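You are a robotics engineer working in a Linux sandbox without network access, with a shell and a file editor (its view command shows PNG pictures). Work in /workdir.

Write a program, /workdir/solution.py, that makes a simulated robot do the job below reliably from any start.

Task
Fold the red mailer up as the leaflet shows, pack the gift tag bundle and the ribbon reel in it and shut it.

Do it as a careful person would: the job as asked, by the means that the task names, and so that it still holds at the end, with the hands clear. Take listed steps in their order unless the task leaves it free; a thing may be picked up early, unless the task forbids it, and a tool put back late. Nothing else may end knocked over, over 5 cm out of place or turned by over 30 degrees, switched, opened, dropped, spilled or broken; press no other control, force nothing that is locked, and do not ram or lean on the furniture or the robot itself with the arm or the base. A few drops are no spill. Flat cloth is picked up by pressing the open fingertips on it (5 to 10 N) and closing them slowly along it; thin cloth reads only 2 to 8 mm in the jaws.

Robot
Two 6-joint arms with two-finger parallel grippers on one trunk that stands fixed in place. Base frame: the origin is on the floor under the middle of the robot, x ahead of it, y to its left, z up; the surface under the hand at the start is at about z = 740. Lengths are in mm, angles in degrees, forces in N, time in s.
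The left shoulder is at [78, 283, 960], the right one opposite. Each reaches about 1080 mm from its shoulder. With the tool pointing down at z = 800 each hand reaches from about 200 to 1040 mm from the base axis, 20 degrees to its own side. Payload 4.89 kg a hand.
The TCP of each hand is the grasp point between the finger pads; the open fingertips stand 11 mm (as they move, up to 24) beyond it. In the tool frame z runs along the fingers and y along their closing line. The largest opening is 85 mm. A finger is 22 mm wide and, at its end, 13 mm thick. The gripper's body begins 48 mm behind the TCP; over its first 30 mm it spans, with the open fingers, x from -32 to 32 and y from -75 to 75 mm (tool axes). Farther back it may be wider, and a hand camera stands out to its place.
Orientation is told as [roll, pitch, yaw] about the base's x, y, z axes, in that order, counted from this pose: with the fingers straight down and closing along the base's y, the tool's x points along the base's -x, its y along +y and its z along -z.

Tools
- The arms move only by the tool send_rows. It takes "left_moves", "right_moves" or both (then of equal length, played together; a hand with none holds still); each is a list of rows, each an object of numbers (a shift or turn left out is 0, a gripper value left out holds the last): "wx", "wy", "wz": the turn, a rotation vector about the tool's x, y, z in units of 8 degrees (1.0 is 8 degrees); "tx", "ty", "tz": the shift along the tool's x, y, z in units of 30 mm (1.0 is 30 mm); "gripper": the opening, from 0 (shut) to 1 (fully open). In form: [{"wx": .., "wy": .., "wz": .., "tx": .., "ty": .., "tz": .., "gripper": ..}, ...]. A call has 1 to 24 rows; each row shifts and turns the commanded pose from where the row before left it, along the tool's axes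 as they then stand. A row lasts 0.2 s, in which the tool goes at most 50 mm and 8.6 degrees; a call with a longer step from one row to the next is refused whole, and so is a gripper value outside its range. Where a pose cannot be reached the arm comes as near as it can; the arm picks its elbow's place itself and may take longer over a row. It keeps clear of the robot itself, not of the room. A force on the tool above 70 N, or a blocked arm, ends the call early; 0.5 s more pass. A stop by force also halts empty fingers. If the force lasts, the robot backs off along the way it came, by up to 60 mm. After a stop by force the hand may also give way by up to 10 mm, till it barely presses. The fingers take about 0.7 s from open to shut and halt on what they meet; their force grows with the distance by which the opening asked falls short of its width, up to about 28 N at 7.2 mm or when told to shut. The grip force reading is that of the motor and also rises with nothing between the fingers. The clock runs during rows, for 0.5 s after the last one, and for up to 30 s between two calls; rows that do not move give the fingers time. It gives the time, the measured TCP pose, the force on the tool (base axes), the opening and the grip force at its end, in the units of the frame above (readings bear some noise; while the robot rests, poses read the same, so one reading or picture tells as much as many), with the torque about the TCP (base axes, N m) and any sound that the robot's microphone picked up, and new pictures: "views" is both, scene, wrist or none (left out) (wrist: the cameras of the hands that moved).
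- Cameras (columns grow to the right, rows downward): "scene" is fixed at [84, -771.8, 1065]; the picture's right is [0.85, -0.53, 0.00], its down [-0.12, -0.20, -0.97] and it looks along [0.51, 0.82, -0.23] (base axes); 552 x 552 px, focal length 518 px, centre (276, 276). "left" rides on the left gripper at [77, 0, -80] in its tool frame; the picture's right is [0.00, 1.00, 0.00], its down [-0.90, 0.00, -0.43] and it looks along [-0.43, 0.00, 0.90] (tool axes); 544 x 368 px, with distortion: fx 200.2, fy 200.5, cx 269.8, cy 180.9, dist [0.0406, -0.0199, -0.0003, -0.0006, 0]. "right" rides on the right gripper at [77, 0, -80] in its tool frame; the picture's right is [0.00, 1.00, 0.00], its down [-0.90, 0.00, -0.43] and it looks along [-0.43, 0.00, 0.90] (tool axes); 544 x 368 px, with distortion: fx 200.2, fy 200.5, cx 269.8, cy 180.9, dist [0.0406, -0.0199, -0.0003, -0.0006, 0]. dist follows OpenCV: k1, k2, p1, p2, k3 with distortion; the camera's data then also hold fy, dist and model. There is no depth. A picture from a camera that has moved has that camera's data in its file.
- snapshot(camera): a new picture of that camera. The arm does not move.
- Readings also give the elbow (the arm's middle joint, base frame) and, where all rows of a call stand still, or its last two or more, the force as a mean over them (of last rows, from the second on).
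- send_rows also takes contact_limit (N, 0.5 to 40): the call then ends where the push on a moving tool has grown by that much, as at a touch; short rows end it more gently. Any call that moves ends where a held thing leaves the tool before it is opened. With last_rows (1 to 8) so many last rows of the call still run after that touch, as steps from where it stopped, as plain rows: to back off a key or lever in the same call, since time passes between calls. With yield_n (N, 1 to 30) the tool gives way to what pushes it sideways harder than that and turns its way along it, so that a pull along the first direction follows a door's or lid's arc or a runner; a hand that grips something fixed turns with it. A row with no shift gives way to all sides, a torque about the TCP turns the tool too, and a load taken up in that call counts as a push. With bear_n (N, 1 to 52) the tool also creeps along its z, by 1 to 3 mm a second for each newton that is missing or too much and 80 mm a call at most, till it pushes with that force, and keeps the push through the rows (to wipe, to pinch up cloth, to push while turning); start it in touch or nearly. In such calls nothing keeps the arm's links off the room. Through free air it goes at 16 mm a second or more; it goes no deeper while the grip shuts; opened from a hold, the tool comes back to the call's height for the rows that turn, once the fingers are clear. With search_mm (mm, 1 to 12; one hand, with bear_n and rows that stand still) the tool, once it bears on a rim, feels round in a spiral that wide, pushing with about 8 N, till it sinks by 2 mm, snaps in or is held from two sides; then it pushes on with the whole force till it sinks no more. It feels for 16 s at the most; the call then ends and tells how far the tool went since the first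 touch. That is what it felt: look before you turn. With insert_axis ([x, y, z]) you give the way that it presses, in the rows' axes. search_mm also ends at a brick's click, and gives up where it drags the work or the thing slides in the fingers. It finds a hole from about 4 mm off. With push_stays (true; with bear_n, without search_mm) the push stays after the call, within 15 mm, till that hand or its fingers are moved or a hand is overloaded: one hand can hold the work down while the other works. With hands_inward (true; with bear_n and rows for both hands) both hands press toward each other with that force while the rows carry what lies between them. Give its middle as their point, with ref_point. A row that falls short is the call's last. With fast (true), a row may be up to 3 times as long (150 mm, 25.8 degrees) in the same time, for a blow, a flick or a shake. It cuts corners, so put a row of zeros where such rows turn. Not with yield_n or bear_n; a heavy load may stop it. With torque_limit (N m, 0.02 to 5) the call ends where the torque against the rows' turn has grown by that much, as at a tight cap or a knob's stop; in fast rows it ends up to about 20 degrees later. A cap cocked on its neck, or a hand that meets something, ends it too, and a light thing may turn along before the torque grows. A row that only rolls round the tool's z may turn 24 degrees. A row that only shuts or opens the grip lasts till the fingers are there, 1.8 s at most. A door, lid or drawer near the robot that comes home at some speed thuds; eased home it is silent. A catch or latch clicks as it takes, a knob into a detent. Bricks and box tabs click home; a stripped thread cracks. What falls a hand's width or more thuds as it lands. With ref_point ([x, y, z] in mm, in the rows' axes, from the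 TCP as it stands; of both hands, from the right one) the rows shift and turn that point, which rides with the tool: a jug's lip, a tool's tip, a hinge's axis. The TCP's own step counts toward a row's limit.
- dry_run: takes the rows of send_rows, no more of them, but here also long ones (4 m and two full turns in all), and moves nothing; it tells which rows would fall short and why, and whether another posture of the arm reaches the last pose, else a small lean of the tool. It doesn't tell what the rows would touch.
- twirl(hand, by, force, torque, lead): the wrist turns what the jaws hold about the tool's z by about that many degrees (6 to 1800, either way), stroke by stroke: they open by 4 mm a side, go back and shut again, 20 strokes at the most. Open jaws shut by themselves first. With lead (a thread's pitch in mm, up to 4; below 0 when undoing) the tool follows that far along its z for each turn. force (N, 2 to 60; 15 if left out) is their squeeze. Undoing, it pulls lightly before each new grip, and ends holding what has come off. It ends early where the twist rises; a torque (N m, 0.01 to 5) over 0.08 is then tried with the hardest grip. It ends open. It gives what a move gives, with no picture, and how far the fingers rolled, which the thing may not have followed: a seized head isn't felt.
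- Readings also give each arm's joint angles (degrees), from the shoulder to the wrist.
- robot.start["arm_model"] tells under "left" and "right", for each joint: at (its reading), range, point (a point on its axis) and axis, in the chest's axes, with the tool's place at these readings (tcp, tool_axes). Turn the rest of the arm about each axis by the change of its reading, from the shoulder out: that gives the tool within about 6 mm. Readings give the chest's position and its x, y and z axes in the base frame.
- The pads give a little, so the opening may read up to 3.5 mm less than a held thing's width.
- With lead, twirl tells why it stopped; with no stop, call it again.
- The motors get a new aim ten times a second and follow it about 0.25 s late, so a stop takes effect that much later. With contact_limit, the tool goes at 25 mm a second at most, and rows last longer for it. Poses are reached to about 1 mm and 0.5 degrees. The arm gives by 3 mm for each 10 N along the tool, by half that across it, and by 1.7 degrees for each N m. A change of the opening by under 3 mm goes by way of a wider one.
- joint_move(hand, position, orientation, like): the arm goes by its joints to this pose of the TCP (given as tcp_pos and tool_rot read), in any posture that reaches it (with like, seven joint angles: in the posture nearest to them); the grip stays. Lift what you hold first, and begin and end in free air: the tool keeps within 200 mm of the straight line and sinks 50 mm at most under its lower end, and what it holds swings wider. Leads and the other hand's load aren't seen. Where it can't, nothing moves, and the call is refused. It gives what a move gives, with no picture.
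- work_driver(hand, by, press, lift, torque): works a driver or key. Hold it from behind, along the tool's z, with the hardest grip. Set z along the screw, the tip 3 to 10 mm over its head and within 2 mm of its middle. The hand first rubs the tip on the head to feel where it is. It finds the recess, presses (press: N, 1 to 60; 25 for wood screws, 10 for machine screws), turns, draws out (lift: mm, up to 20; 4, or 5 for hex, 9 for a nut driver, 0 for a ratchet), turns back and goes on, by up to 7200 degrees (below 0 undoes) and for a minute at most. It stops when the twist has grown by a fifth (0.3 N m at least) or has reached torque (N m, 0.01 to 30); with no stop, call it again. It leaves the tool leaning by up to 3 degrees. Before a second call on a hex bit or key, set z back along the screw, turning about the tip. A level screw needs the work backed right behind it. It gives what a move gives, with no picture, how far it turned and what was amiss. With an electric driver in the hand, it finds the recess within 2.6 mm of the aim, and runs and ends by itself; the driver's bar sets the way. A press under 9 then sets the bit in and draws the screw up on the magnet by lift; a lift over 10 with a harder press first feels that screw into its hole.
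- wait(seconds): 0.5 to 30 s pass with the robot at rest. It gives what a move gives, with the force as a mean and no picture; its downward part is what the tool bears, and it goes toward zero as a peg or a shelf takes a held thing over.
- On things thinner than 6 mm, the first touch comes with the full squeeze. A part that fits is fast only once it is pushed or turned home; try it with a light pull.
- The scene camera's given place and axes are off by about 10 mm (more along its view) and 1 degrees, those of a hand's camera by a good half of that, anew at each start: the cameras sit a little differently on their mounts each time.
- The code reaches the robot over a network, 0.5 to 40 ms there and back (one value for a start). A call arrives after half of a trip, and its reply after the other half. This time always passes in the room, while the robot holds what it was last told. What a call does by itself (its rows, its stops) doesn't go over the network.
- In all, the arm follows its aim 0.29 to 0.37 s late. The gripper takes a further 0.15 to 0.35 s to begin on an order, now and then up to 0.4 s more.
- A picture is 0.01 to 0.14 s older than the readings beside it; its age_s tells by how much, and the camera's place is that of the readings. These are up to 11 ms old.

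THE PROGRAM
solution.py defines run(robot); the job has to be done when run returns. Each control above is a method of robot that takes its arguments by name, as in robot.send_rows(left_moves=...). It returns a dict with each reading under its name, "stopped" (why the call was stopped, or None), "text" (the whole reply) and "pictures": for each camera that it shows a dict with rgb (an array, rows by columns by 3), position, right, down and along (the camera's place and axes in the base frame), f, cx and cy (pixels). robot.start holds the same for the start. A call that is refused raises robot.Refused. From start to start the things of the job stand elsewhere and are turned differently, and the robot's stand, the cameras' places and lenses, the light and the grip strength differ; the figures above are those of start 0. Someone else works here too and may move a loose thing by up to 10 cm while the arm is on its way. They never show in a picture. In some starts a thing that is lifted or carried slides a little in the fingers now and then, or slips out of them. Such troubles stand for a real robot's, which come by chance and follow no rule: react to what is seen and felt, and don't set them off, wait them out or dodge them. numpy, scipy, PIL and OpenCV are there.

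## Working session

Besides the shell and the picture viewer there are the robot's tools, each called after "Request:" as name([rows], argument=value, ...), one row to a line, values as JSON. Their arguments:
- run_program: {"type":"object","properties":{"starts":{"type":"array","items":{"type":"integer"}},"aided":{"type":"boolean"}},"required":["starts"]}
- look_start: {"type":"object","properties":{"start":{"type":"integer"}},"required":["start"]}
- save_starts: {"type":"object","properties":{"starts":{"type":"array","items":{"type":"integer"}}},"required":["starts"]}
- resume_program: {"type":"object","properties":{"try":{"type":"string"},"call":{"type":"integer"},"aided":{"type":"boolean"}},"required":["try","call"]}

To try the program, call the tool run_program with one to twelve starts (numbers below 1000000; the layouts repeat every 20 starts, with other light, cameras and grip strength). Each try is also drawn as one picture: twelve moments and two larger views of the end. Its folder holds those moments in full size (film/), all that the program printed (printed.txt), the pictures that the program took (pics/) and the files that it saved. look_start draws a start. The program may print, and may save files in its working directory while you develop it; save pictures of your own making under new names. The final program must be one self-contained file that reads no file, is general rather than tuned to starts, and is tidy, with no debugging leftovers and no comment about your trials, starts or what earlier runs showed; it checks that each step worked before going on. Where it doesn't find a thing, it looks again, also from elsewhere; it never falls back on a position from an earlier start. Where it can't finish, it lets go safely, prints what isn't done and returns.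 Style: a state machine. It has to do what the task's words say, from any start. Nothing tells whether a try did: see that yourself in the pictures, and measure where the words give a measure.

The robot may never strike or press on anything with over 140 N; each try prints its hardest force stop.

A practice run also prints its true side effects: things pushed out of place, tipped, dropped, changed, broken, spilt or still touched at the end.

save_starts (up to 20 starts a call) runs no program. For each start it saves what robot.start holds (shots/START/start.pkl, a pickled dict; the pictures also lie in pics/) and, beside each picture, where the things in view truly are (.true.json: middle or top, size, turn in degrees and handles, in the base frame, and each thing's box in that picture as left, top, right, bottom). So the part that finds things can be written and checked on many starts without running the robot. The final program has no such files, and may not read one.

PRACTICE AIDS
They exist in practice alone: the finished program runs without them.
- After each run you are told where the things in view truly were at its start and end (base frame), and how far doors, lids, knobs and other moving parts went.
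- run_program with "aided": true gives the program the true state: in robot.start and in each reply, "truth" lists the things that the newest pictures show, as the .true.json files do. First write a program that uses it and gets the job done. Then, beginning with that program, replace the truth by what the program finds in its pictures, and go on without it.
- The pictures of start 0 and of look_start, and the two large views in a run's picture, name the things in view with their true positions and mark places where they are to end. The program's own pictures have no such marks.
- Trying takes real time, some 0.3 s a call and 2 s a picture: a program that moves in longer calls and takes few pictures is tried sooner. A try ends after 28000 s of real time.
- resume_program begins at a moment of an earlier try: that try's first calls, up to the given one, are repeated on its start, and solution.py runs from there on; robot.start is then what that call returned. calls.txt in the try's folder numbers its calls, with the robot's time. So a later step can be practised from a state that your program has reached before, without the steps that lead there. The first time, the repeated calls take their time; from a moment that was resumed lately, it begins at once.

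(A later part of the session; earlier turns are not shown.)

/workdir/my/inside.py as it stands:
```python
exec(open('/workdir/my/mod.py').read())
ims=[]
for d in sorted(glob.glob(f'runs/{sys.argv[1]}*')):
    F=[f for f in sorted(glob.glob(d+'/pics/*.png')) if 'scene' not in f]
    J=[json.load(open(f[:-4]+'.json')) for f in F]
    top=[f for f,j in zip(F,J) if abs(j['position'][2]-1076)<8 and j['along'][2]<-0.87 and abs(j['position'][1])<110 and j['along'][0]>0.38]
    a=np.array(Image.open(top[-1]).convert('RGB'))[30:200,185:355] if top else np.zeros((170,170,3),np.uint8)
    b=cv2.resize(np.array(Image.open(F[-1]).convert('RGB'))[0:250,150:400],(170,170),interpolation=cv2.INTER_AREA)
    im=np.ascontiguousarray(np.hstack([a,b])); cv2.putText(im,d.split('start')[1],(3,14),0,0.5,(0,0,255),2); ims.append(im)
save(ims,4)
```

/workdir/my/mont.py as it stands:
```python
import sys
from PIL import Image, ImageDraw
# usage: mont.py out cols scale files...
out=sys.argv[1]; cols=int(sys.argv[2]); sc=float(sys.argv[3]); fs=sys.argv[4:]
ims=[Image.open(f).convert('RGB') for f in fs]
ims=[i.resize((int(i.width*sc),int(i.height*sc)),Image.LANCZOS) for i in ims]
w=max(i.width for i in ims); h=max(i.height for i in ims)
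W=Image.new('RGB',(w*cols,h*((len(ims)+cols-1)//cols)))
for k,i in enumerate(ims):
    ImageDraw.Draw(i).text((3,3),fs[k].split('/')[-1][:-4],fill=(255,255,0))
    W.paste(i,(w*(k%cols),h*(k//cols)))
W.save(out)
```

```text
truly, parts that move: red mailer left front ear turns from 90 (shut) to 0 (open) degrees: -0 at the start, -17.9 to 155 on the way, 89.4 at the end; red mailer front wall turns from 90 (shut) to 0 (open) degrees: 0 at the start, 0 to 146.8 on the way, 84.3 at the end; red mailer tuck flap turns from 90 (shut) to 0 (open) degrees: -0 at the start, -0 to 102.8 on the way, 88.8 at the end; red mailer left outer wall turns from 90 (shut) to 0 (open) degrees: -0 at the start, -3 to 90.5 on the way, 89.5 at the end; red mailer left wall top turns from 90 (shut) to 0 (open) degrees: -0 at the start, -1 to 157.1 on the way, 92.9 at the end; red mailer left lid wing turns from 90 (shut) to 0 (open) degrees: 0 at the start, 0 to 162.1 on the way, 95.2 at the end; red mailer right front ear turns from 90 (shut) to 0 (open) degrees: -0 at the start, -17.9 to 154.7 on the way, 89.4 at the end; red mailer left inner wall turns from 90 (shut) to 0 (open) degrees: -0 at the start, -0 to 92.5 on the way, 86.4 at the end
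The mailer is packed and shut.

start 187: the program ran to its end; ended at 912 s after 385 calls; force stops 0; side effects: none; picture: runs/072_start187/film.png
truly, at the start (base frame, mm): red mailer middle [718.0, 35.0, 741.0], turned -174.0 degrees; gift tag bundle middle [708.0, 229.0, 748.0], turned -11.0 degrees; red mailer inside top [718.0, 31.0, 742.0], turned -174.0 degrees; ribbon reel middle [673.0, -324.0, 749.0], turned -169.0 degrees; red mailer right lid wing middle [643.0, -133.0, 741.0], turned to 0.0 degrees (shut 90.0, open 0.0); red mailer front wall middle [709.0, 114.0, 741.0], turned to 0.0 degrees (shut 90.0, open 0.0); red mailer right back ear middle [627.0, -54.0, 741.0], turned to 0.0 degrees (shut 90.0, open 0.0); red mailer right front ear middle [609.0, 101.0, 741.0], turned to -0.0 degrees (shut 90.0, open 0.0); red mailer left front ear middle [809.0, 124.0, 741.0], turned to -0.0 degrees (shut 90.0, open 0.0); red mailer right inner wall middle [549.0, 16.0, 741.0], turned to -0.0 degrees (shut 90.0, open 0.0); red mailer right wall top middle [578.0, 19.0, 741.0], turned to -0.0 degrees (shut 90.0, open 0.0); red mailer right outer wall middle [609.0, 23.0, 741.0], turned to -0.0 degrees (shut 90.0, open 0.0); red mailer lid middle [735.0, -122.0, 741.0], turned to -0.0 degrees (shut 90.0, open 0.0); red mailer tuck flap middle [744.0, -197.0, 741.0], turned to -0.0 degrees (shut 90.0, open 0.0); red mailer back wall middle [727.0, -44.0, 741.0], turned to -0.0 degrees (shut 90.0, open 0.0); red mailer left outer wall middle [827.0, 47.0, 741.0], turned to -0.0 degrees (shut 90.0, open 0.0)
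truly, at the end (base frame, mm): red mailer right wall top middle [615.0, -78.0, 798.0], turned to 86.4 degrees (shut 90.0, open 0.0); red mailer left wall top middle [618.0, 79.0, 798.0], turned to 86.5 degrees (shut 90.0, open 0.0); red mailer right lid wing middle [615.0, -71.0, 775.0], turned to 93.3 degrees (shut 90.0, open 0.0); red mailer right outer wall middle [615.0, -80.0, 770.0], turned to 89.5 degrees (shut 90.0, open 0.0); red mailer right inner wall middle [615.0, -75.0, 771.0], turned to 92.8 degrees (shut 90.0, open 0.0); red mailer right front ear middle [584.0, -77.0, 769.0], turned to 89.4 degrees (shut 90.0, open 0.0); red mailer lid middle [616.0, 1.0, 796.0], turned to 91.0 degrees (shut 90.0, open 0.0); red mailer left lid wing middle [617.0, 71.0, 775.0], turned to 95.4 degrees (shut 90.0, open 0.0); red mailer left outer wall middle [618.0, 82.0, 770.0], turned to 89.5 degrees (shut 90.0, open 0.0); red mailer left inner wall middle [618.0, 77.0, 771.0], turned to 92.7 degrees (shut 90.0, open 0.0); red mailer left front ear middle [587.0, 80.0, 769.0], turned to 89.5 degrees (shut 90.0, open 0.0); red mailer back wall middle [667.0, 0.0, 770.0], turned to 91.3 degrees (shut 90.0, open 0.0); red mailer tuck flap middle [567.0, 2.0, 769.0], turned to 88.5 degrees (shut 90.0, open 0.0); red mailer front wall middle [564.0, 2.0, 769.0], turned to 86.2 degrees (shut 90.0, open 0.0); mailer leaflet middle [1010.0, -220.0, 873.0], turned -97.0 degrees
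truly, parts that move: red mailer right lid wing turns from 90 (shut) to 0 (open) degrees: 0 at the start, 0 to 158.8 on the way, 93.3 at the end; red mailer front wall turns from 90 (shut) to 0 (open) degrees: 0 at the start, 0 to 145 on the way, 86.2 at the end; red mailer right back ear turns from 90 (shut) to 0 (open) degrees: 0 at the start, -19.5 to 150.3 on the way, 89.5 at the end; red mailer right front ear turns from 90 (shut) to 0 (open) degrees: -0 at the start, -14 to 158.8 on the way, 89.4 at the end; red mailer left front ear turns from 90 (shut) to 0 (open) degrees: -0 at the start, -14 to 158.6 on the way, 89.5 at the end; red mailer right inner wall turns from 90 (shut) to 0 (open) degrees: -0 at the start, -0 to 155.9 on the way, 92.8 at the end; red mailer right wall top turns from 90 (shut) to 0 (open) degrees: -0 at the start, -0 to 88.7 on the way, 86.4 at the end; red mailer right outer wall turns from 90 (shut) to 0 (open) degrees: -0 at the start, -0.3 to 90.4 on the way, 89.5 at the end
pack reel: the arm was stopped: stopped in row 11 (right hand): the held thing left the tool; the commanded pose is now the measured one
The mailer is packed and shut.

start 188: the program ran to its end; ended at 864 s after 366 calls; force stops 0; side effects: none; picture: runs/072_start188/film.png
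truly, at the start (base frame, mm): red mailer middle [459.0, -51.0, 741.0], turned -72.0 degrees; gift tag bundle middle [400.0, 186.0, 748.0], turned -179.0 degrees; red mailer inside top [463.0, -49.0, 742.0], turned -72.0 degrees; ribbon reel middle [448.0, -265.0, 749.0], turned 156.0 degrees; red mailer left lid wing middle [582.0, 87.0, 741.0], turned to 0.0 degrees (shut 90.0, open 0.0); red mailer left back ear middle [503.0, 69.0, 741.0], turned to 0.0 degrees (shut 90.0, open 0.0); red mailer right inner wall middle [511.0, -213.0, 741.0], turned to -0.0 degrees (shut 90.0, open 0.0); red mailer lid middle [610.0, -3.0, 741.0], turned to -0.0 degrees (shut 90.0, open 0.0); red mailer tuck flap middle [681.0, 20.0, 741.0], turned to -0.0 degrees (shut 90.0, open 0.0); red mailer right wall top middle [502.0, -184.0, 741.0], turned to -0.0 degrees (shut 90.0, open 0.0); red mailer back wall middle [535.0, -26.0, 741.0], turned to -0.0 degrees (shut 90.0, open 0.0); red mailer right back ear middle [564.0, -123.0, 741.0], turned to 0.0 degrees (shut 90.0, open 0.0); red mailer left wall top middle [417.0, 83.0, 741.0], turned to -0.0 degrees (shut 90.0, open 0.0); red mailer right lid wing middle [639.0, -92.0, 741.0], turned to 0.0 degrees (shut 90.0, open 0.0); red mailer left outer wall middle [426.0, 54.0, 741.0], turned to -0.0 degrees (shut 90.0, open 0.0); red mailer left inner wall middle [408.0, 112.0, 741.0], turned to -0.0 degrees (shut 90.0, open 0.0)
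truly, at the end (base frame, mm): red mailer right wall top middle [437.0, -78.0, 798.0], turned to 87.0 degrees (shut 90.0, open 0.0); red mailer left wall top middle [438.0, 79.0, 798.0], turned to 86.3 degrees (shut 90.0, open 0.0); red mailer right lid wing middle [436.0, -70.0, 775.0], turned to 95.9 degrees (shut 90.0, open 0.0); red mailer right outer wall middle [437.0, -81.0, 770.0], turned to 89.5 degrees (shut 90.0, open 0.0); red mailer right inner wall middle [437.0, -76.0, 770.0], turned to 92.2 degrees (shut 90.0, open 0.0); red mailer lid middle [437.0, 0.0, 796.0], turned to 91.0 degrees (shut 90.0, open 0.0); red mailer left lid wing middle [437.0, 72.0, 775.0], turned to 92.9 degrees (shut 90.0, open 0.0); red mailer left outer wall middle [438.0, 81.0, 770.0], turned to 89.5 degrees (shut 90.0, open 0.0); red mailer left inner wall middle [438.0, 76.0, 771.0], turned to 93.0 degrees (shut 90.0, open 0.0); red mailer left front ear middle [407.0, 79.0, 769.0], turned to 89.4 degrees (shut 90.0, open 0.0); red mailer back wall middle [488.0, 0.0, 770.0], turned to 91.3 degrees (shut 90.0, open 0.0); red mailer tuck flap middle [388.0, 1.0, 768.0], turned to 88.5 degrees (shut 90.0, open 0.0); red mailer front wall middle [384.0, 1.0, 769.0], turned to 86.0 degrees (shut 90.0, open 0.0); mailer leaflet middle [863.0, -22.0, 873.0], turned -85.0 degrees
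truly, parts that move: red mailer left lid wing turns from 90 (shut) to 0 (open) degrees: 0 at the start, 0 to 158.1 on the way, 92.9 at the end; red mailer left back ear turns from 90 (shut) to 0 (open) degrees: 0 at the start, -12.3 to 150.1 on the way, 89.5 at the end; red mailer right inner wall turns from 90 (shut) to 0 (open) degrees: -0 at the start, -0 to 156 on the way, 92.2 at the end; red mailer lid turns from 90 (shut) to 0 (open) degrees: -0 at the start, -29.7 to 91 on the way, 91 at the end; red mailer tuck flap turns from 90 (shut) to 0 (open) degrees: -0 at the start, -0.4 to 99.4 on the way, 88.5 at the end; red mailer right wall top turns from 90 (shut) to 0 (open) degrees: -0 at the start, -0 to 89.8 on the way, 87 at the end; red mailer back wall turns from 90 (shut) to 0 (open) degrees: -0 at the start, -0.1 to 105.5 on the way, 91.3 at the end; red mailer right back ear turns from 90 (shut) to 0 (open) degrees: 0 at the start, -12.3 to 146.7 on the way, 89.5 at the end
The mailer is packed and shut.

start 189: the program ran to its end; ended at 851 s after 356 calls; force stops 0; side effects: none; picture: runs/072_start189/film.png
truly, at the start (base frame, mm): red mailer middle [620.0, 6.0, 741.0], turned -116.0 degrees; gift tag bundle middle [777.0, 259.0, 748.0], turned -160.0 degrees; red mailer inside top [623.0, 4.0, 742.0], turned -116.0 degrees; ribbon reel middle [649.0, -264.0, 749.0], turned -115.0 degrees; red mailer left inner wall middle [694.0, 159.0, 741.0], turned to -0.0 degrees (shut 90.0, open 0.0); red mailer right inner wall middle [546.0, -148.0, 741.0], turned to -0.0 degrees (shut 90.0, open 0.0); red mailer right wall top middle [559.0, -121.0, 741.0], turned to -0.0 degrees (shut 90.0, open 0.0); red mailer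 right outer wall middle [572.0, -93.0, 741.0], turned to -0.0 degrees (shut 90.0, open 0.0); red mailer left wall top middle [681.0, 132.0, 741.0], turned to -0.0 degrees (shut 90.0, open 0.0); red mailer left front ear middle [593.0, 130.0, 741.0], turned to -0.0 degrees (shut 90.0, open 0.0); red mailer right front ear middle [506.0, -51.0, 741.0], turned to -0.0 degrees (shut 90.0, open 0.0); red mailer right back ear middle [646.0, -119.0, 741.0], turned to 0.0 degrees (shut 90.0, open 0.0); red mailer left outer wall middle [667.0, 104.0, 741.0], turned to -0.0 degrees (shut 90.0, open 0.0); red mailer right lid wing middle [722.0, -148.0, 741.0], turned to 0.0 degrees (shut 90.0, open 0.0); red mailer left back ear middle [734.0, 63.0, 741.0], turned to 0.0 degrees (shut 90.0, open 0.0); red mailer front wall middle [548.0, 40.0, 741.0], turned to 0.0 degrees (shut 90.0, open 0.0)
truly, at the end (base frame, mm): red mailer right wall top middle [569.0, -72.0, 798.0], turned to 86.1 degrees (shut 90.0, open 0.0); red mailer left wall top middle [577.0, 85.0, 798.0], turned to 86.7 degrees (shut 90.0, open 0.0); red mailer right lid wing middle [569.0, -64.0, 775.0], turned to 95.4 degrees (shut 90.0, open 0.0); red mailer right outer wall middle [569.0, -75.0, 770.0], turned to 89.5 degrees (shut 90.0, open 0.0); red mailer right inner wall middle [569.0, -69.0, 771.0], turned to 93.1 degrees (shut 90.0, open 0.0); red mailer lid middle [573.0, 6.0, 796.0], turned to 91.0 degrees (shut 90.0, open 0.0); red mailer left lid wing middle [576.0, 77.0, 775.0], turned to 94.8 degrees (shut 90.0, open 0.0); red mailer left outer wall middle [577.0, 87.0, 770.0], turned to 89.5 degrees (shut 90.0, open 0.0); red mailer left inner wall middle [577.0, 82.0, 771.0], turned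 to 92.6 degrees (shut 90.0, open 0.0); red mailer left front ear middle [546.0, 86.0, 769.0], turned to 89.7 degrees (shut 90.0, open 0.0); red mailer back wall middle [623.0, 4.0, 770.0], turned to 91.3 degrees (shut 90.0, open 0.0); red mailer tuck flap middle [523.0, 9.0, 768.0], turned to 88.5 degrees (shut 90.0, open 0.0); red mailer front wall middle [520.0, 9.0, 769.0], turned to 86.0 degrees (shut 90.0, open 0.0); mailer leaflet middle [992.0, 85.0, 873.0], turned -92.0 degrees
truly, parts that move: red mailer left inner wall turns from 90 (shut) to 0 (open) degrees: -0 at the start, -0 to 155.9 on the way, 92.6 at the end; red mailer right inner wall turns from 90 (shut) to 0 (open) degrees: -0 at the start, -0 to 156 on the way, 93.1 at the end; red mailer right wall top turns from 90 (shut) to 0 (open) degrees: -0 at the start, -0 to 88.7 on the way, 86.1 at the end; red mailer right outer wall turns from 90 (shut) to 0 (open) degrees: -0 at the start, -0 to 90.5 on the way, 89.5 at the end; red mailer left wall top turns from 90 (shut) to 0 (open) degrees: -0 at the start, -1.1 to 88.4 on the way, 86.7 at the end; red mailer left front ear turns from 90 (shut) to 0 (open) degrees: -0 at the start, -12.2 to 157.2 on the way, 89.7 at the end; red mailer right front ear turns from 90 (shut) to 0 (open) degrees: -0 at the start, -12.2 to 156.8 on the way, 89.4 at the end; red mailer right back ear turns from 90 (shut) to 0 (open) degrees: 0 at the start, -14.8 to 154.5 on the way, 89.5 at the end
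The mailer is packed and shut.

start 190: the program ran to its end; ended at 833 s after 354 calls; force stops 0; side effects: none; picture: runs/072_start190/film.png
truly, at the start (base frame, mm): red mailer middle [512.0, -78.0, 741.0], turned -152.0 degrees; gift tag bundle middle [577.0, 169.0, 748.0], turned -123.0 degrees; red mailer inside top [513.0, -82.0, 742.0], turned -152.0 degrees; ribbon reel middle [383.0, -291.0, 749.0], turned 25.0 degrees; red mailer left front ear middle [563.0, 38.0, 741.0], turned to -0.0 degrees (shut 90.0, open 0.0); red mailer tuck flap middle [622.0, -283.0, 741.0], turned to -0.0 degrees (shut 90.0, open 0.0); red mailer lid middle [587.0, -217.0, 741.0], turned to -0.0 degrees (shut 90.0, open 0.0); red mailer right lid wing middle [505.0, -263.0, 741.0], turned to 0.0 degrees (shut 90.0, open 0.0); red mailer front wall middle [474.0, -9.0, 741.0], turned to 0.0 degrees (shut 90.0, open 0.0); red mailer left outer wall middle [608.0, -26.0, 741.0], turned to -0.0 degrees (shut 90.0, open 0.0); red mailer left wall top middle [635.0, -12.0, 741.0], turned to -0.0 degrees (shut 90.0, open 0.0); red mailer left inner wall middle [661.0, 3.0, 741.0], turned to -0.0 degrees (shut 90.0, open 0.0); red mailer left lid wing middle [669.0, -174.0, 741.0], turned to 0.0 degrees (shut 90.0, open 0.0); red mailer back wall middle [549.0, -148.0, 741.0], turned to -0.0 degrees (shut 90.0, open 0.0); red mailer right back ear middle [460.0, -195.0, 741.0], turned to 0.0 degrees (shut 90.0, open 0.0); red mailer left back ear middle [637.0, -99.0, 741.0], turned to 0.0 degrees (shut 90.0, open 0.0)
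truly, at the end (base frame, mm): red mailer middle [431.0, -2.0, 741.0], turned -89.0 degrees; red mailer right wall top middle [432.0, -81.0, 798.0], turned to 86.3 degrees (shut 90.0, open 0.0); red mailer left wall top middle [430.0, 77.0, 798.0], turned to 86.5 degrees (shut 90.0, open 0.0); red mailer right lid wing middle [431.0, -73.0, 775.0], turned to 93.7 degrees (shut 90.0, open 0.0); red mailer right outer wall middle [432.0, -83.0, 770.0], turned to 89.5 degrees (shut 90.0, open 0.0); red mailer right inner wall middle [432.0, -78.0, 771.0], turned to 92.9 degrees (shut 90.0, open 0.0); red mailer lid middle [431.0, -2.0, 796.0], turned to 91.0 degrees (shut 90.0, open 0.0); red mailer left lid wing middle [430.0, 69.0, 775.0], turned to 94.6 degrees (shut 90.0, open 0.0); red mailer left outer wall middle [430.0, 79.0, 770.0], turned to 89.5 degrees (shut 90.0, open 0.0); red mailer left inner wall middle [430.0, 74.0, 771.0], turned to 92.8 degrees (shut 90.0, open 0.0); red mailer back wall middle [481.0, -1.0, 770.0], turned to 91.3 degrees (shut 90.0, open 0.0); red mailer left front ear middle [399.0, 76.0, 769.0], turned to 89.6 degrees (shut 90.0, open 0.0); red mailer tuck flap middle [381.0, -3.0, 769.0], turned to 88.5 degrees (shut 90.0, open 0.0); red mailer front wall middle [378.0, -3.0, 769.0], turned to 86.0 degrees (shut 90.0, open 0.0); mailer leaflet middle [863.0, -80.0, 873.0], turned -88.0 degrees
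truly, parts that move: red mailer left front ear turns from 90 (shut) to 0 (open) degrees: -0 at the start, -13 to 159 on the way, 89.6 at the end; red mailer tuck flap turns from 90 (shut) to 0 (open) degrees: -0 at the start, -0 to 100 on the way, 88.5 at the end; red mailer lid turns from 90 (shut) to 0 (open) degrees: -0 at the start, -30.1 to 91.1 on the way, 91 at the end; red mailer right lid wing turns from 90 (shut) to 0 (open) degrees: 0 at the start, 0 to 159.4 on the way, 93.7 at the end; red mailer front wall turns from 90 (shut) to 0 (open) degrees: 0 at the start, 0 to 146.9 on the way, 86 at the end; red mailer left outer wall turns from 90 (shut) to 0 (open) degrees: -0 at the start, -0.1 to 90.4 on the way, 89.5 at the end; red mailer left wall top turns from 90 (shut) to 0 (open) degrees: -0 at the start, -1 to 88.2 on the way, 86.5 at the end; red mailer left inner wall turns from 90 (shut) to 0 (open) degrees: -0 at the start, -0 to 156 on the way, 92.8 at the end
The mailer is packed and shut.

start 191: the program ran to its end; ended at 845 s after 359 calls; force stops 0; side effects: none; picture: runs/072_start191/film.png
truly, at the start (base frame, mm): red mailer middle [485.0, -163.0, 741.0], turned -96.0 degrees; gift tag bundle middle [565.0, 97.0, 748.0], turned -63.0 degrees; red mailer inside top [489.0, -164.0, 742.0], turned -96.0 degrees; ribbon reel middle [396.0, -442.0, 749.0], turned 45.0 degrees; red mailer left inner wall middle [502.0, 6.0, 741.0], turned to -0.0 degrees (shut 90.0, open 0.0); red mailer left wall top middle [499.0, -24.0, 741.0], turned to -0.0 degrees (shut 90.0, open 0.0); red mailer left back ear middle [572.0, -71.0, 741.0], turned to 0.0 degrees (shut 90.0, open 0.0); red mailer left outer wall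 middle [496.0, -54.0, 741.0], turned to -0.0 degrees (shut 90.0, open 0.0); red mailer left lid wing middle [652.0, -86.0, 741.0], turned to 0.0 degrees (shut 90.0, open 0.0); red mailer left front ear middle [417.0, -55.0, 741.0], turned to -0.0 degrees (shut 90.0, open 0.0); red mailer back wall middle [564.0, -171.0, 741.0], turned to -0.0 degrees (shut 90.0, open 0.0); red mailer lid middle [642.0, -179.0, 741.0], turned to -0.0 degrees (shut 90.0, open 0.0); red mailer right inner wall middle [468.0, -333.0, 741.0], turned to -0.0 degrees (shut 90.0, open 0.0); red mailer front wall middle [406.0, -155.0, 741.0], turned to 0.0 degrees (shut 90.0, open 0.0); red mailer right wall top middle [471.0, -303.0, 741.0], turned to -0.0 degrees (shut 90.0, open 0.0); red mailer right back ear middle [552.0, -271.0, 741.0], turned to 0.0 degrees (shut 90.0, open 0.0)
truly, at the end (base frame, mm): red mailer right wall top middle [425.0, -76.0, 798.0], turned to 88.2 degrees (shut 90.0, open 0.0); red mailer left wall top middle [423.0, 82.0, 798.0], turned to 86.2 degrees (shut 90.0, open 0.0); red mailer right lid wing middle [424.0, -68.0, 775.0], turned to 94.8 degrees (shut 90.0, open 0.0); red mailer right outer wall middle [425.0, -78.0, 770.0], turned to 89.5 degrees (shut 90.0, open 0.0); red mailer right inner wall middle [425.0, -73.0, 770.0], turned to 91.1 degrees (shut 90.0, open 0.0); red mailer right front ear middle [394.0, -76.0, 769.0], turned to 89.4 degrees (shut 90.0, open 0.0); red mailer lid middle [424.0, 3.0, 796.0], turned to 91.0 degrees (shut 90.0, open 0.0); red mailer left lid wing middle [422.0, 73.0, 775.0], turned to 95.0 degrees (shut 90.0, open 0.0); red mailer left outer wall middle [423.0, 84.0, 770.0], turned to 89.5 degrees (shut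 90.0, open 0.0); red mailer left inner wall middle [423.0, 79.0, 771.0], turned to 93.1 degrees (shut 90.0, open 0.0); red mailer left front ear middle [392.0, 81.0, 769.0], turned to 89.7 degrees (shut 90.0, open 0.0); red mailer tuck flap middle [374.0, 2.0, 768.0], turned to 88.4 degrees (shut 90.0, open 0.0); red mailer back wall middle [474.0, 4.0, 770.0], turned to 91.3 degrees (shut 90.0, open 0.0); red mailer front wall middle [371.0, 2.0, 769.0], turned to 85.5 degrees (shut 90.0, open 0.0)
truly, parts that move: red mailer left inner wall turns from 90 (shut) to 0 (open) degrees: -0 at the start, -0 to 155.9 on the way, 93.1 at the end; red mailer left wall top turns from 90 (shut) to 0 (open) degrees: -0 at the start, -1.1 to 87.8 on the way, 86.2 at the end; red mailer left back ear turns from 90 (shut) to 0 (open) degrees: 0 at the start, -19.3 to 149.5 on the way, 89.5 at the end; red mailer left outer wall turns from 90 (shut) to 0 (open) degrees: -0 at the start, -1.4 to 90.5 on the way, 89.5 at the end; red mailer left lid wing turns from 90 (shut) to 0 (open) degrees: 0 at the start, 0 to 161.4 on the way, 95 at the end; red mailer left front ear turns from 90 (shut) to 0 (open) degrees: -0 at the start, -13.2 to 155.3 on the way, 89.7 at the end; red mailer back wall turns from 90 (shut) to 0 (open) degrees: -0 at the start, -0.1 to 108.5 on the way, 91.3 at the end; red mailer lid turns from 90 (shut) to 0 (open) degrees: -0 at the start, -28.4 to 91.1 on the way, 91 at the end
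The mailer is packed and shut.

start 200: the program ran to its end; ended at 961 s after 401 calls; force stops 0; side effects: none; picture: runs/072_start200/film.png
truly, at the start (base frame, mm): red mailer middle [680.0, 227.0, 742.0], turned -99.0 degrees; gift tag bundle middle [520.0, 401.0, 748.0], turned 109.0 degrees; red mailer inside top [684.0, 227.0, 743.0], turned -99.0 degrees; ribbon reel middle [642.0, -355.0, 749.0], turned 62.0 degrees; red mailer left inner wall middle [706.0, 396.0, 742.0], turned to -0.0 degrees (shut 90.0, open 0.0); red mailer left wall top middle [701.0, 366.0, 742.0], turned to -0.0 degrees (shut 90.0, open 0.0); red mailer left front ear middle [618.0, 338.0, 742.0], turned to -0.0 degrees (shut 90.0, open 0.0); red mailer left outer wall middle [697.0, 335.0, 742.0], turned to -0.0 degrees (shut 90.0, open 0.0); red mailer left back ear middle [772.0, 315.0, 743.0], turned to 0.0 degrees (shut 90.0, open 0.0); red mailer front wall middle [602.0, 239.0, 741.0], turned to 0.0 degrees (shut 90.0, open 0.0); red mailer back wall middle [759.0, 215.0, 742.0], turned to 0.1 degrees (shut 90.0, open 0.0); red mailer left lid wing middle [851.0, 296.0, 743.0], turned to -0.0 degrees (shut 90.0, open 0.0); red mailer right inner wall middle [654.0, 59.0, 742.0], turned to -0.0 degrees (shut 90.0, open 0.0); red mailer right wall top middle [659.0, 89.0, 742.0], turned to -0.0 degrees (shut 90.0, open 0.0); red mailer right front ear middle [588.0, 140.0, 741.0], turned to 0.1 degrees (shut 90.0, open 0.0); red mailer right outer wall middle [663.0, 119.0, 742.0], turned to -0.0 degrees (shut 90.0, open 0.0)
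truly, at the end (base frame, mm): red mailer right wall top middle [580.0, -79.0, 798.0], turned to 85.3 degrees (shut 90.0, open 0.0); red mailer left wall top middle [576.0, 78.0, 798.0], turned to 86.2 degrees (shut 90.0, open 0.0); red mailer right lid wing middle [579.0, -71.0, 775.0], turned to 93.9 degrees (shut 90.0, open 0.0); red mailer right outer wall middle [580.0, -81.0, 770.0], turned to 89.5 degrees (shut 90.0, open 0.0); red mailer right inner wall middle [580.0, -76.0, 771.0], turned to 94.0 degrees (shut 90.0, open 0.0); red mailer right front ear middle [549.0, -80.0, 769.0], turned to 89.4 degrees (shut 90.0, open 0.0); red mailer lid middle [578.0, 0.0, 796.0], turned to 91.0 degrees (shut 90.0, open 0.0); red mailer left lid wing middle [576.0, 71.0, 775.0], turned to 91.7 degrees (shut 90.0, open 0.0); red mailer left outer wall middle [576.0, 81.0, 770.0], turned to 89.5 degrees (shut 90.0, open 0.0); red mailer left inner wall middle [576.0, 75.0, 771.0], turned to 93.1 degrees (shut 90.0, open 0.0); red mailer back wall middle [628.0, 1.0, 770.0], turned to 91.3 degrees (shut 90.0, open 0.0); red mailer left front ear middle [545.0, 77.0, 769.0], turned to 89.4 degrees (shut 90.0, open 0.0); red mailer tuck flap middle [528.0, -2.0, 768.0], turned to 88.5 degrees (shut 90.0, open 0.0); red mailer front wall middle [525.0, -2.0, 769.0], turned to 85.6 degrees (shut 90.0, open 0.0); mailer leaflet middle [987.0, 41.0, 873.0], turned -99.0 degrees
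truly, parts that move: red mailer left inner wall turns from 90 (shut) to 0 (open) degrees: -0 at the start, -0 to 155.8 on the way, 93.1 at the end; red mailer left wall top turns from 90 (shut) to 0 (open) degrees: -0 at the start, -1.1 to 87.9 on the way, 86.2 at the end; red mailer left front ear turns from 90 (shut) to 0 (open) degrees: -0 at the start, -11.7 to 156.9 on the way, 89.4 at the end; red mailer left outer wall turns from 90 (shut) to 0 (open) degrees: -0 at the start, -3.8 to 90.5 on the way, 89.5 at the end; red mailer left back ear turns from 90 (shut) to 0 (open) degrees: 0 at the start, -11.3 to 149.8 on the way, 89.5 at the end; red mailer front wall turns from 90 (shut) to 0 (open) degrees: 0 at the start, 0 to 146.4 on the way, 85.6 at the end; red mailer back wall turns from 90 (shut) to 0 (open) degrees: 0.1 at the start, -0.1 to 104.6 on the way, 91.3 at the end; red mailer left lid wing turns from 90 (shut) to 0 (open) degrees: -0 at the start, -0 to 155.9 on the way, 91.7 at the end
The mailer is packed and shut.

start 205: the program ran to its end; ended at 933 s after 409 calls; force stops 0; side effects: none; picture: runs/072_start205/film.png
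truly, at the start (base frame, mm): red mailer middle [516.0, -96.0, 741.0], turned -88.0 degrees; gift tag bundle middle [454.0, 215.0, 748.0], turned -24.0 degrees; red mailer inside top [520.0, -96.0, 742.0], turned -88.0 degrees; ribbon reel middle [391.0, -356.0, 749.0], turned 78.0 degrees; red mailer left lid wing middle [671.0, 3.0, 742.0], turned to -0.0 degrees (shut 90.0, open 0.0); red mailer left back ear middle [590.0, 7.0, 742.0], turned to -0.0 degrees (shut 90.0, open 0.0); red mailer left inner wall middle [509.0, 74.0, 741.0], turned to 0.3 degrees (shut 90.0, open 0.0); red mailer left wall top middle [510.0, 44.0, 741.0], turned to 0.2 degrees (shut 90.0, open 0.0); red mailer left outer wall middle [511.0, 13.0, 742.0], turned to -0.7 degrees (shut 90.0, open 0.0); red mailer lid middle [674.0, -90.0, 742.0], turned to 0.7 degrees (shut 90.0, open 0.0); red mailer tuck flap middle [749.0, -87.0, 744.0], turned to 1.9 degrees (shut 90.0, open 0.0); snow card middle [558.0, -690.0, 796.0], turned -90.0 degrees; backing card middle [654.0, -690.0, 796.0], turned -90.0 degrees; red mailer back wall middle [595.0, -93.0, 741.0], turned to -0.1 degrees (shut 90.0, open 0.0); mountain card middle [606.0, -690.0, 796.0], turned -90.0 degrees; red mailer right inner wall middle [523.0, -267.0, 741.0], turned to 0.0 degrees (shut 90.0, open 0.0)
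truly, at the end (base frame, mm): red mailer right wall top middle [421.0, -81.0, 798.0], turned to 84.8 degrees (shut 90.0, open 0.0); red mailer left wall top middle [441.0, 76.0, 798.0], turned to 85.6 degrees (shut 90.0, open 0.0); red mailer right lid wing middle [422.0, -72.0, 775.0], turned to 95.7 degrees (shut 90.0, open 0.0); red mailer right outer wall middle [421.0, -83.0, 770.0], turned to 89.5 degrees (shut 90.0, open 0.0); red mailer right inner wall middle [421.0, -78.0, 771.0], turned to 94.4 degrees (shut 90.0, open 0.0); red mailer right front ear middle [391.0, -77.0, 769.0], turned to 89.4 degrees (shut 90.0, open 0.0); red mailer lid middle [431.0, -3.0, 796.0], turned to 91.0 degrees (shut 90.0, open 0.0); red mailer left lid wing middle [440.0, 66.0, 775.0], turned to 99.1 degrees (shut 90.0, open 0.0); red mailer left outer wall middle [442.0, 78.0, 770.0], turned to 89.5 degrees (shut 90.0, open 0.0); red mailer left inner wall middle [441.0, 73.0, 771.0], turned to 93.7 degrees (shut 90.0, open 0.0); red mailer left front ear middle [411.0, 79.0, 769.0], turned to 89.7 degrees (shut 90.0, open 0.0); red mailer back wall middle [481.0, -9.0, 770.0], turned to 91.3 degrees (shut 90.0, open 0.0); red mailer tuck flap middle [382.0, 4.0, 768.0], turned to 88.5 degrees (shut 90.0, open 0.0); red mailer front wall middle [379.0, 4.0, 769.0], turned to 85.9 degrees (shut 90.0, open 0.0); mailer leaflet middle [854.0, -119.0, 873.0], turned -75.0 degrees
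truly, parts that move: red mailer left lid wing turns from 90 (shut) to 0 (open) degrees: -0 at the start, -0 to 168.3 on the way, 99.1 at the end; red mailer left back ear turns from 90 (shut) to 0 (open) degrees: -0 at the start, -13.6 to 154.4 on the way, 89.5 at the end; red mailer left inner wall turns from 90 (shut) to 0 (open) degrees: 0.3 at the start, 0 to 155.9 on the way, 93.7 at the end; red mailer left wall top turns from 90 (shut) to 0 (open) degrees: 0.2 at the start, -1 to 88.7 on the way, 85.6 at the end; red mailer left outer wall turns from 90 (shut) to 0 (open) degrees: -0.7 at the start, -4.1 to 90.5 on the way, 89.5 at the end; red mailer lid turns from 90 (shut) to 0 (open) degrees: 0.7 at the start, -29.2 to 91 on the way, 91 at the end; red mailer tuck flap turns from 90 (shut) to 0 (open) degrees: 1.9 at the start, -0.4 to 98.5 on the way, 88.5 at the end; red mailer back wall turns from 90 (shut) to 0 (open) degrees: -0.1 at the start, -0.1 to 106.7 on the way, 91.3 at the end
The mailer is packed and shut.

start 220: the program ran to its end; ended at 957 s after 404 calls; force stops 0; side effects: none; picture: runs/072_start220/film.png
truly, at the start (base frame, mm): red mailer middle [680.0, 227.0, 742.0], turned -99.0 degrees; gift tag bundle middle [520.0, 401.0, 748.0], turned 109.0 degrees; red mailer inside top [684.0, 227.0, 743.0], turned -99.0 degrees; ribbon reel middle [642.0, -355.0, 749.0], turned 62.0 degrees; red mailer left inner wall middle [706.0, 396.0, 742.0], turned to -0.0 degrees (shut 90.0, open 0.0); red mailer left wall top middle [701.0, 366.0, 742.0], turned to -0.0 degrees (shut 90.0, open 0.0); red mailer left front ear middle [618.0, 338.0, 742.0], turned to -0.0 degrees (shut 90.0, open 0.0); red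 mailer left outer wall middle [697.0, 335.0, 742.0], turned to -0.0 degrees (shut 90.0, open 0.0); red mailer left back ear middle [772.0, 315.0, 743.0], turned to 0.0 degrees (shut 90.0, open 0.0); red mailer right inner wall middle [654.0, 59.0, 742.0], turned to -0.0 degrees (shut 90.0, open 0.0); red mailer front wall middle [602.0, 239.0, 741.0], turned to 0.0 degrees (shut 90.0, open 0.0); red mailer right wall top middle [659.0, 89.0, 742.0], turned to -0.0 degrees (shut 90.0, open 0.0); red mailer back wall middle [759.0, 215.0, 742.0], turned to 0.1 degrees (shut 90.0, open 0.0); red mailer right front ear middle [588.0, 140.0, 741.0], turned to 0.1 degrees (shut 90.0, open 0.0); red mailer left lid wing middle [851.0, 296.0, 743.0], turned to -0.0 degrees (shut 90.0, open 0.0); red mailer right outer wall middle [663.0, 119.0, 742.0], turned to -0.0 degrees (shut 90.0, open 0.0)
truly, at the end (base frame, mm): red mailer right wall top middle [567.0, -78.0, 798.0], turned to 85.9 degrees (shut 90.0, open 0.0); red mailer left wall top middle [578.0, 79.0, 798.0], turned to 86.5 degrees (shut 90.0, open 0.0); red mailer right lid wing middle [568.0, -70.0, 775.0], turned to 94.9 degrees (shut 90.0, open 0.0); red mailer right outer wall middle [567.0, -80.0, 770.0], turned to 89.5 degrees (shut 90.0, open 0.0); red mailer right inner wall middle [568.0, -75.0, 771.0], turned to 93.3 degrees (shut 90.0, open 0.0); red mailer lid middle [573.0, 1.0, 796.0], turned to 91.0 degrees (shut 90.0, open 0.0); red mailer left lid wing middle [577.0, 71.0, 775.0], turned to 96.0 degrees (shut 90.0, open 0.0); red mailer left outer wall middle [579.0, 81.0, 770.0], turned to 89.5 degrees (shut 90.0, open 0.0); red mailer left inner wall middle [578.0, 76.0, 771.0], turned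 to 92.7 degrees (shut 90.0, open 0.0); red mailer left front ear middle [548.0, 81.0, 769.0], turned to 89.5 degrees (shut 90.0, open 0.0); red mailer back wall middle [623.0, -3.0, 770.0], turned to 91.3 degrees (shut 90.0, open 0.0); red mailer tuck flap middle [524.0, 4.0, 768.0], turned to 88.5 degrees (shut 90.0, open 0.0); red mailer front wall middle [520.0, 4.0, 769.0], turned to 85.9 degrees (shut 90.0, open 0.0); mailer leaflet middle [988.0, 41.0, 873.0], turned -99.0 degrees
truly, parts that move: red mailer left inner wall turns from 90 (shut) to 0 (open) degrees: -0 at the start, -0 to 155.8 on the way, 92.7 at the end; red mailer left wall top turns from 90 (shut) to 0 (open) degrees: -0 at the start, -1.1 to 88.1 on the way, 86.5 at the end; red mailer left front ear turns from 90 (shut) to 0 (open) degrees: -0 at the start, -14.4 to 157.6 on the way, 89.5 at the end; red mailer left outer wall turns from 90 (shut) to 0 (open) degrees: -0 at the start, -0.9 to 90.5 on the way, 89.5 at the end; red mailer left back ear turns from 90 (shut) to 0 (open) degrees: 0 at the start, -14.6 to 150.2 on the way, 89.5 at the end; red mailer right inner wall turns from 90 (shut) to 0 (open) degrees: -0 at the start, -0 to 155.9 on the way, 93.3 at the end; red mailer front wall turns from 90 (shut) to 0 (open) degrees: 0 at the start, 0 to 145.6 on the way, 85.9 at the end; red mailer right wall top turns from 90 (shut) to 0 (open) degrees: -0 at the start, -0 to 88.3 on the way, 85.9 at the end
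The mailer is packed and shut.

start 225: the program ran to its end; ended at 883 s after 391 calls; force stops 0; side effects: none; picture: runs/072_start225/film.png
truly, at the start (base frame, mm): red mailer middle [516.0, -96.0, 741.0], turned -88.0 degrees; gift tag bundle middle [454.0, 215.0, 748.0], turned -24.0 degrees; red mailer inside top [520.0, -96.0, 742.0], turned -88.0 degrees; ribbon reel middle [391.0, -356.0, 749.0], turned 78.0 degrees; red mailer right inner wall middle [523.0, -267.0, 741.0], turned to 0.0 degrees (shut 90.0, open 0.0); red mailer left inner wall middle [509.0, 74.0, 741.0], turned to 0.3 degrees (shut 90.0, open 0.0); red mailer left lid wing middle [671.0, 3.0, 742.0], turned to -0.0 degrees (shut 90.0, open 0.0); red mailer right wall top middle [521.0, -237.0, 741.0], turned to 0.0 degrees (shut 90.0, open 0.0); red mailer left back ear middle [589.0, 7.0, 742.0], turned to -0.0 degrees (shut 90.0, open 0.0); red mailer left wall top middle [510.0, 44.0, 741.0], turned to 0.2 degrees (shut 90.0, open 0.0); snow card middle [558.0, -690.0, 796.0], turned -90.0 degrees; mountain card middle [606.0, -690.0, 796.0], turned -90.0 degrees; backing card middle [654.0, -690.0, 796.0], turned -90.0 degrees; red mailer right outer wall middle [520.0, -206.0, 741.0], turned to 0.3 degrees (shut 90.0, open 0.0); red mailer right back ear middle [598.0, -194.0, 741.0], turned to 0.4 degrees (shut 90.0, open 0.0); red mailer left outer wall middle [511.0, 13.0, 741.0], turned to -0.6 degrees (shut 90.0, open 0.0)
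truly, at the end (base frame, mm): red mailer right wall top middle [431.0, -76.0, 798.0], turned to 86.7 degrees (shut 90.0, open 0.0); red mailer left wall top middle [439.0, 82.0, 798.0], turned to 86.4 degrees (shut 90.0, open 0.0); red mailer right lid wing middle [431.0, -68.0, 775.0], turned to 93.7 degrees (shut 90.0, open 0.0); red mailer right outer wall middle [431.0, -78.0, 770.0], turned to 89.5 degrees (shut 90.0, open 0.0); red mailer right inner wall middle [431.0, -73.0, 771.0], turned to 92.6 degrees (shut 90.0, open 0.0); red mailer lid middle [435.0, 3.0, 796.0], turned to 91.0 degrees (shut 90.0, open 0.0); red mailer left lid wing middle [438.0, 75.0, 775.0], turned to 91.4 degrees (shut 90.0, open 0.0); red mailer left outer wall middle [439.0, 84.0, 770.0], turned to 89.5 degrees (shut 90.0, open 0.0); red mailer left inner wall middle [439.0, 79.0, 771.0], turned to 92.9 degrees (shut 90.0, open 0.0); red mailer back wall middle [485.0, 0.0, 770.0], turned to 91.3 degrees (shut 90.0, open 0.0); red mailer front wall middle [383.0, 6.0, 769.0], turned to 88.1 degrees (shut 90.0, open 0.0); red mailer tuck flap middle [386.0, 6.0, 769.0], turned to 88.6 degrees (shut 90.0, open 0.0); mailer leaflet middle [853.0, -116.0, 873.0], turned -75.0 degrees
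truly, parts that move: red mailer right inner wall turns from 90 (shut) to 0 (open) degrees: 0 at the start, 0 to 155.9 on the way, 92.6 at the end; red mailer left inner wall turns from 90 (shut) to 0 (open) degrees: 0.3 at the start, 0 to 155.7 on the way, 92.9 at the end; red mailer left lid wing turns from 90 (shut) to 0 (open) degrees: -0 at the start, -0 to 155.5 on the way, 91.4 at the end; red mailer right wall top turns from 90 (shut) to 0 (open) degrees: 0 at the start, 0 to 89.4 on the way, 86.7 at the end; red mailer left back ear turns from 90 (shut) to 0 (open) degrees: -0 at the start, -11.3 to 153.3 on the way, 89.5 at the end; red mailer left wall top turns from 90 (shut) to 0 (open) degrees: 0.2 at the start, -1.1 to 88.1 on the way, 86.4 at the end; red mailer right outer wall turns from 90 (shut) to 0 (open) degrees: 0.3 at the start, -0.1 to 90.4 on the way, 89.5 at the end; red mailer right back ear turns from 90 (shut) to 0 (open) degrees: 0.4 at the start, -11.3 to 145.4 on the way, 89.5 at the end
The mailer is packed and shut.
```

```bash
cd /workdir && python3 my/inside.py 072; for d in runs/072_*; do echo $d $(cat $d/printed.txt | tr '\n' '|'); done; cmp solution.py my/final_070.py && echo same; grep -il "thud\|crack" runs/07[12]_*/calls.txt; head -c 600 runs/072_start187/calls.txt
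```

```text
runs/072_start183 clear_away bundle: the gift tag bundle is not where it was|The mailer is packed and shut.|
runs/072_start184 The mailer is packed and shut.|
runs/072_start186 The mailer is packed and shut.|
runs/072_start187 pack reel: the arm was stopped: stopped in row 11 (right hand): the held thing left the tool; the commanded pose is now the measured one|The mailer is packed and shut.|
runs/072_start188 The mailer is packed and shut.|
runs/072_start189 The mailer is packed and shut.|
runs/072_start190 The mailer is packed and shut.|
runs/072_start191 The mailer is packed and shut.|
runs/072_start200 The mailer is packed and shut.|
runs/072_start205 The mailer is packed and shut.|
runs/072_start220 The mailer is packed and shut.|
runs/072_start225 The mailer is packed and shut.|
same
1 2.7 s send_rows
2 2.8 s snapshot
3 2.9 s snapshot
4 5.3 s send_rows
5 5.3 s snapshot
6 5.4 s snapshot
7 8.9 s send_rows
8 9.0 s snapshot
9 9.1 s snapshot
10 12.5 s send_rows
11 12.5 s snapshot
12 12.6 s snapshot
13 20.3 s send_rows
14 23.9 s send_rows
15 23.9 s snapshot
16 26.9 s send_rows
17 26.9 s snapshot
18 29.6 s send_rows
19 31.1 s send_rows
20 33.4 s send_rows
21 36.7 s send_rows
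22 38.6 s send_rows
23 40.1 s send_rows
24 42.0 s send_rows
25 42.0 s snapshot
26 47.1 s send_rows
27 49.0 s send_rows
28 49.1 s snapshot
29 49.2 s snapshot
30 51.8 s send_rows
31 55.1 s send_rows
32 56.8 s s
```

View /workdir/my/a.png

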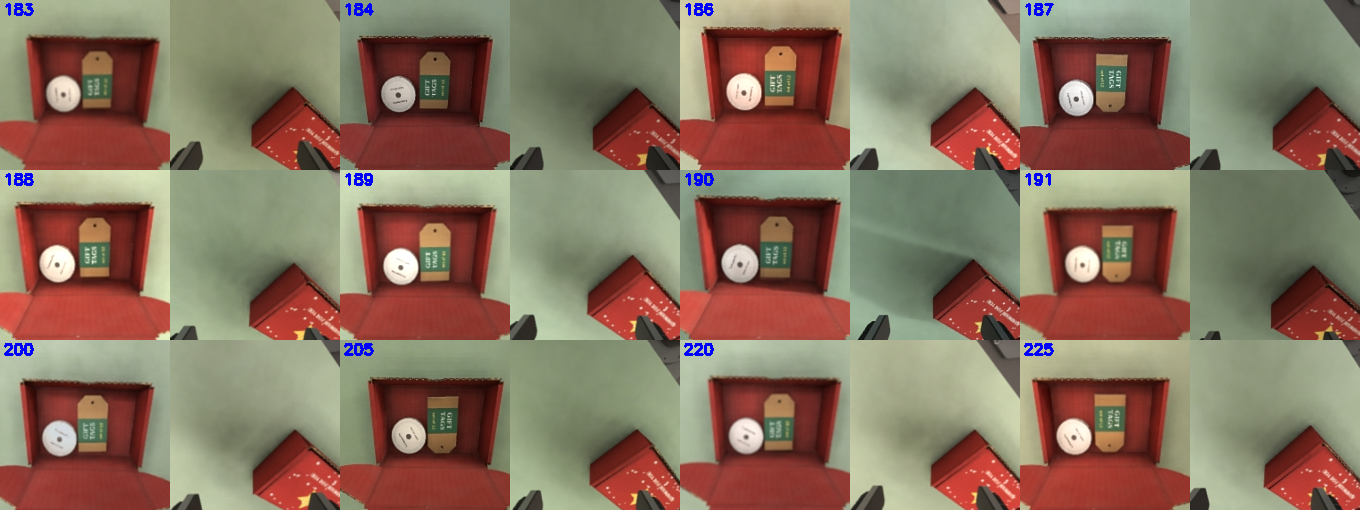

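View /workdir/runs/072_start187/film.png

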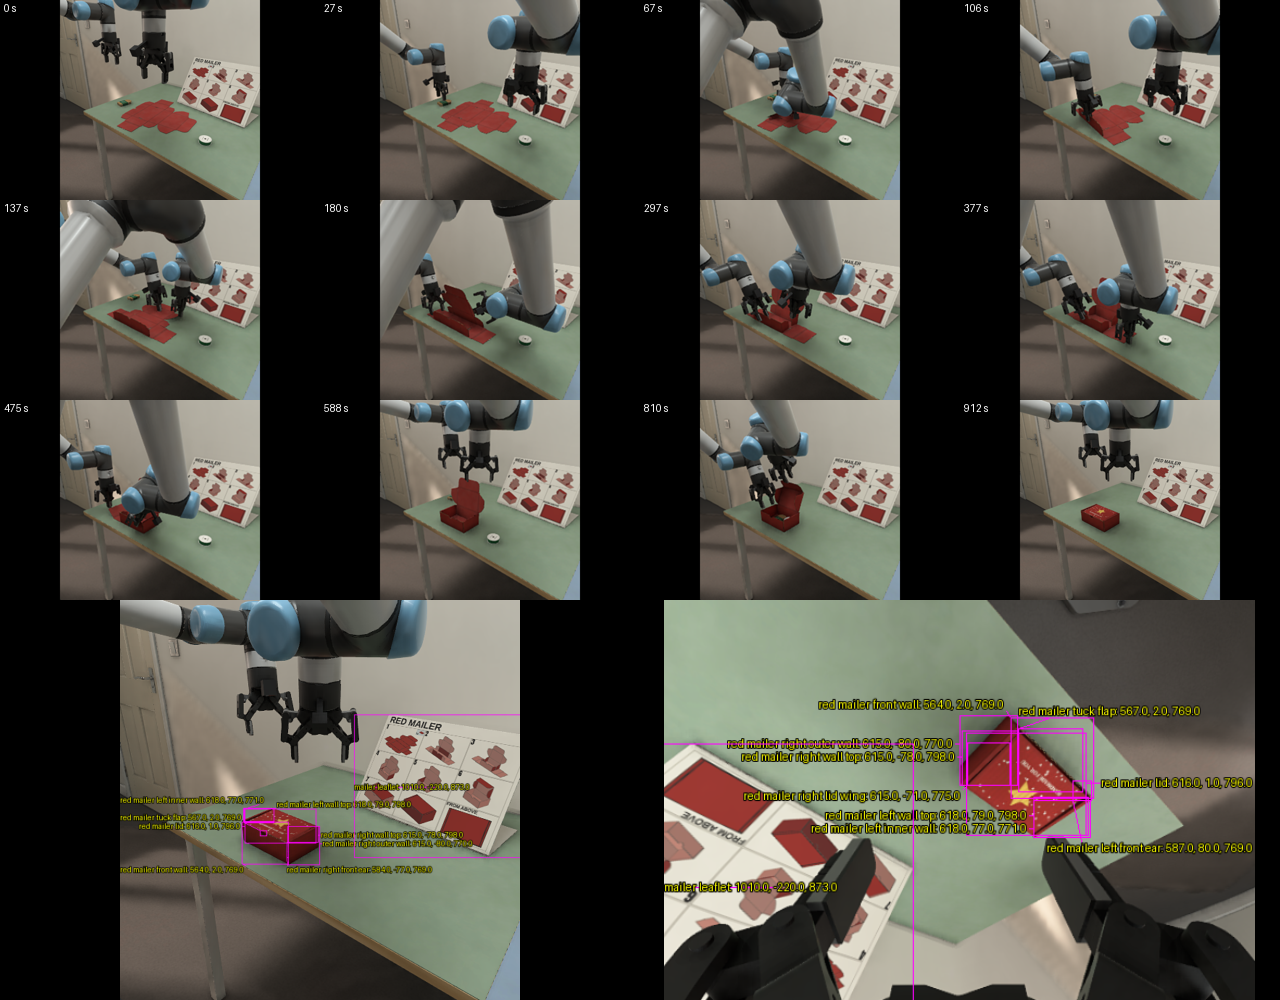

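```bash
cd /workdir && ls runs/072_start183/pics | head -32 | tr '\n' ' '; sed -n 10,45p runs/072_start183/calls.txt | tr '\n' '|'; F=$(ls runs/072_start183/pics/*.png | grep -v scene | sed -n 11,22p); python3 my/mont.py my/b.png 4 0.6 $F; echo $F
```

```text
000_left.json 000_left.png 000_right.json 000_right.png 000_scene.json 000_scene.png 002_left.json 002_left.png 003_right.json 003_right.png 006_left.json 006_left.png 007_right.json 007_right.png 009_left.json 009_left.png 010_right.json 010_right.png 013_left.json 013_left.png 014_right.json 014_right.png 019_left.json 019_left.png 021_left.json 021_left.png 024_left.json 024_left.png 031_left.json 031_left.png 032_right.json 032_right.png 10 12.2 s send_rows|11 12.2 s snapshot|12 12.2 s snapshot|13 20.0 s send_rows|14 25.1 s send_rows|15 25.1 s snapshot|16 27.9 s send_rows|17 28.0 s snapshot|18 30.7 s send_rows|19 30.8 s snapshot|20 33.8 s send_rows|21 35.6 s send_rows|22 37.5 s send_rows|23 39.0 s send_rows|24 42.0 s send_rows|25 42.0 s snapshot|26 42.1 s snapshot|27 44.4 s send_rows|28 44.4 s snapshot|29 44.5 s snapshot|30 52.0 s send_rows|31 52.0 s snapshot|32 52.0 s snapshot|33 55.5 s send_rows|34 61.0 s send_rows|35 62.0 s send_rows|36 62.0 s snapshot|37 64.7 s send_rows|38 64.7 s snapshot|39 67.3 s send_rows|40 68.5 s send_rows|41 71.6 s send_rows|42 74.7 s send_rows|43 76.5 s send_rows|44 78.0 s send_rows|45 79.8 s send_rows|runs/072_start183/pics/019_left.png runs/072_start183/pics/021_left.png runs/072_start183/pics/024_left.png runs/072_start183/pics/031_left.png runs/072_start183/pics/032_right.png runs/072_start183/pics/035_left.png runs/072_start183/pics/036_right.png runs/072_start183/pics/039_left.png runs/072_start183/pics/040_right.png runs/072_start183/pics/045_left.png runs/072_start183/pics/047_left.png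 runs/072_start183/pics/058_left.png
```

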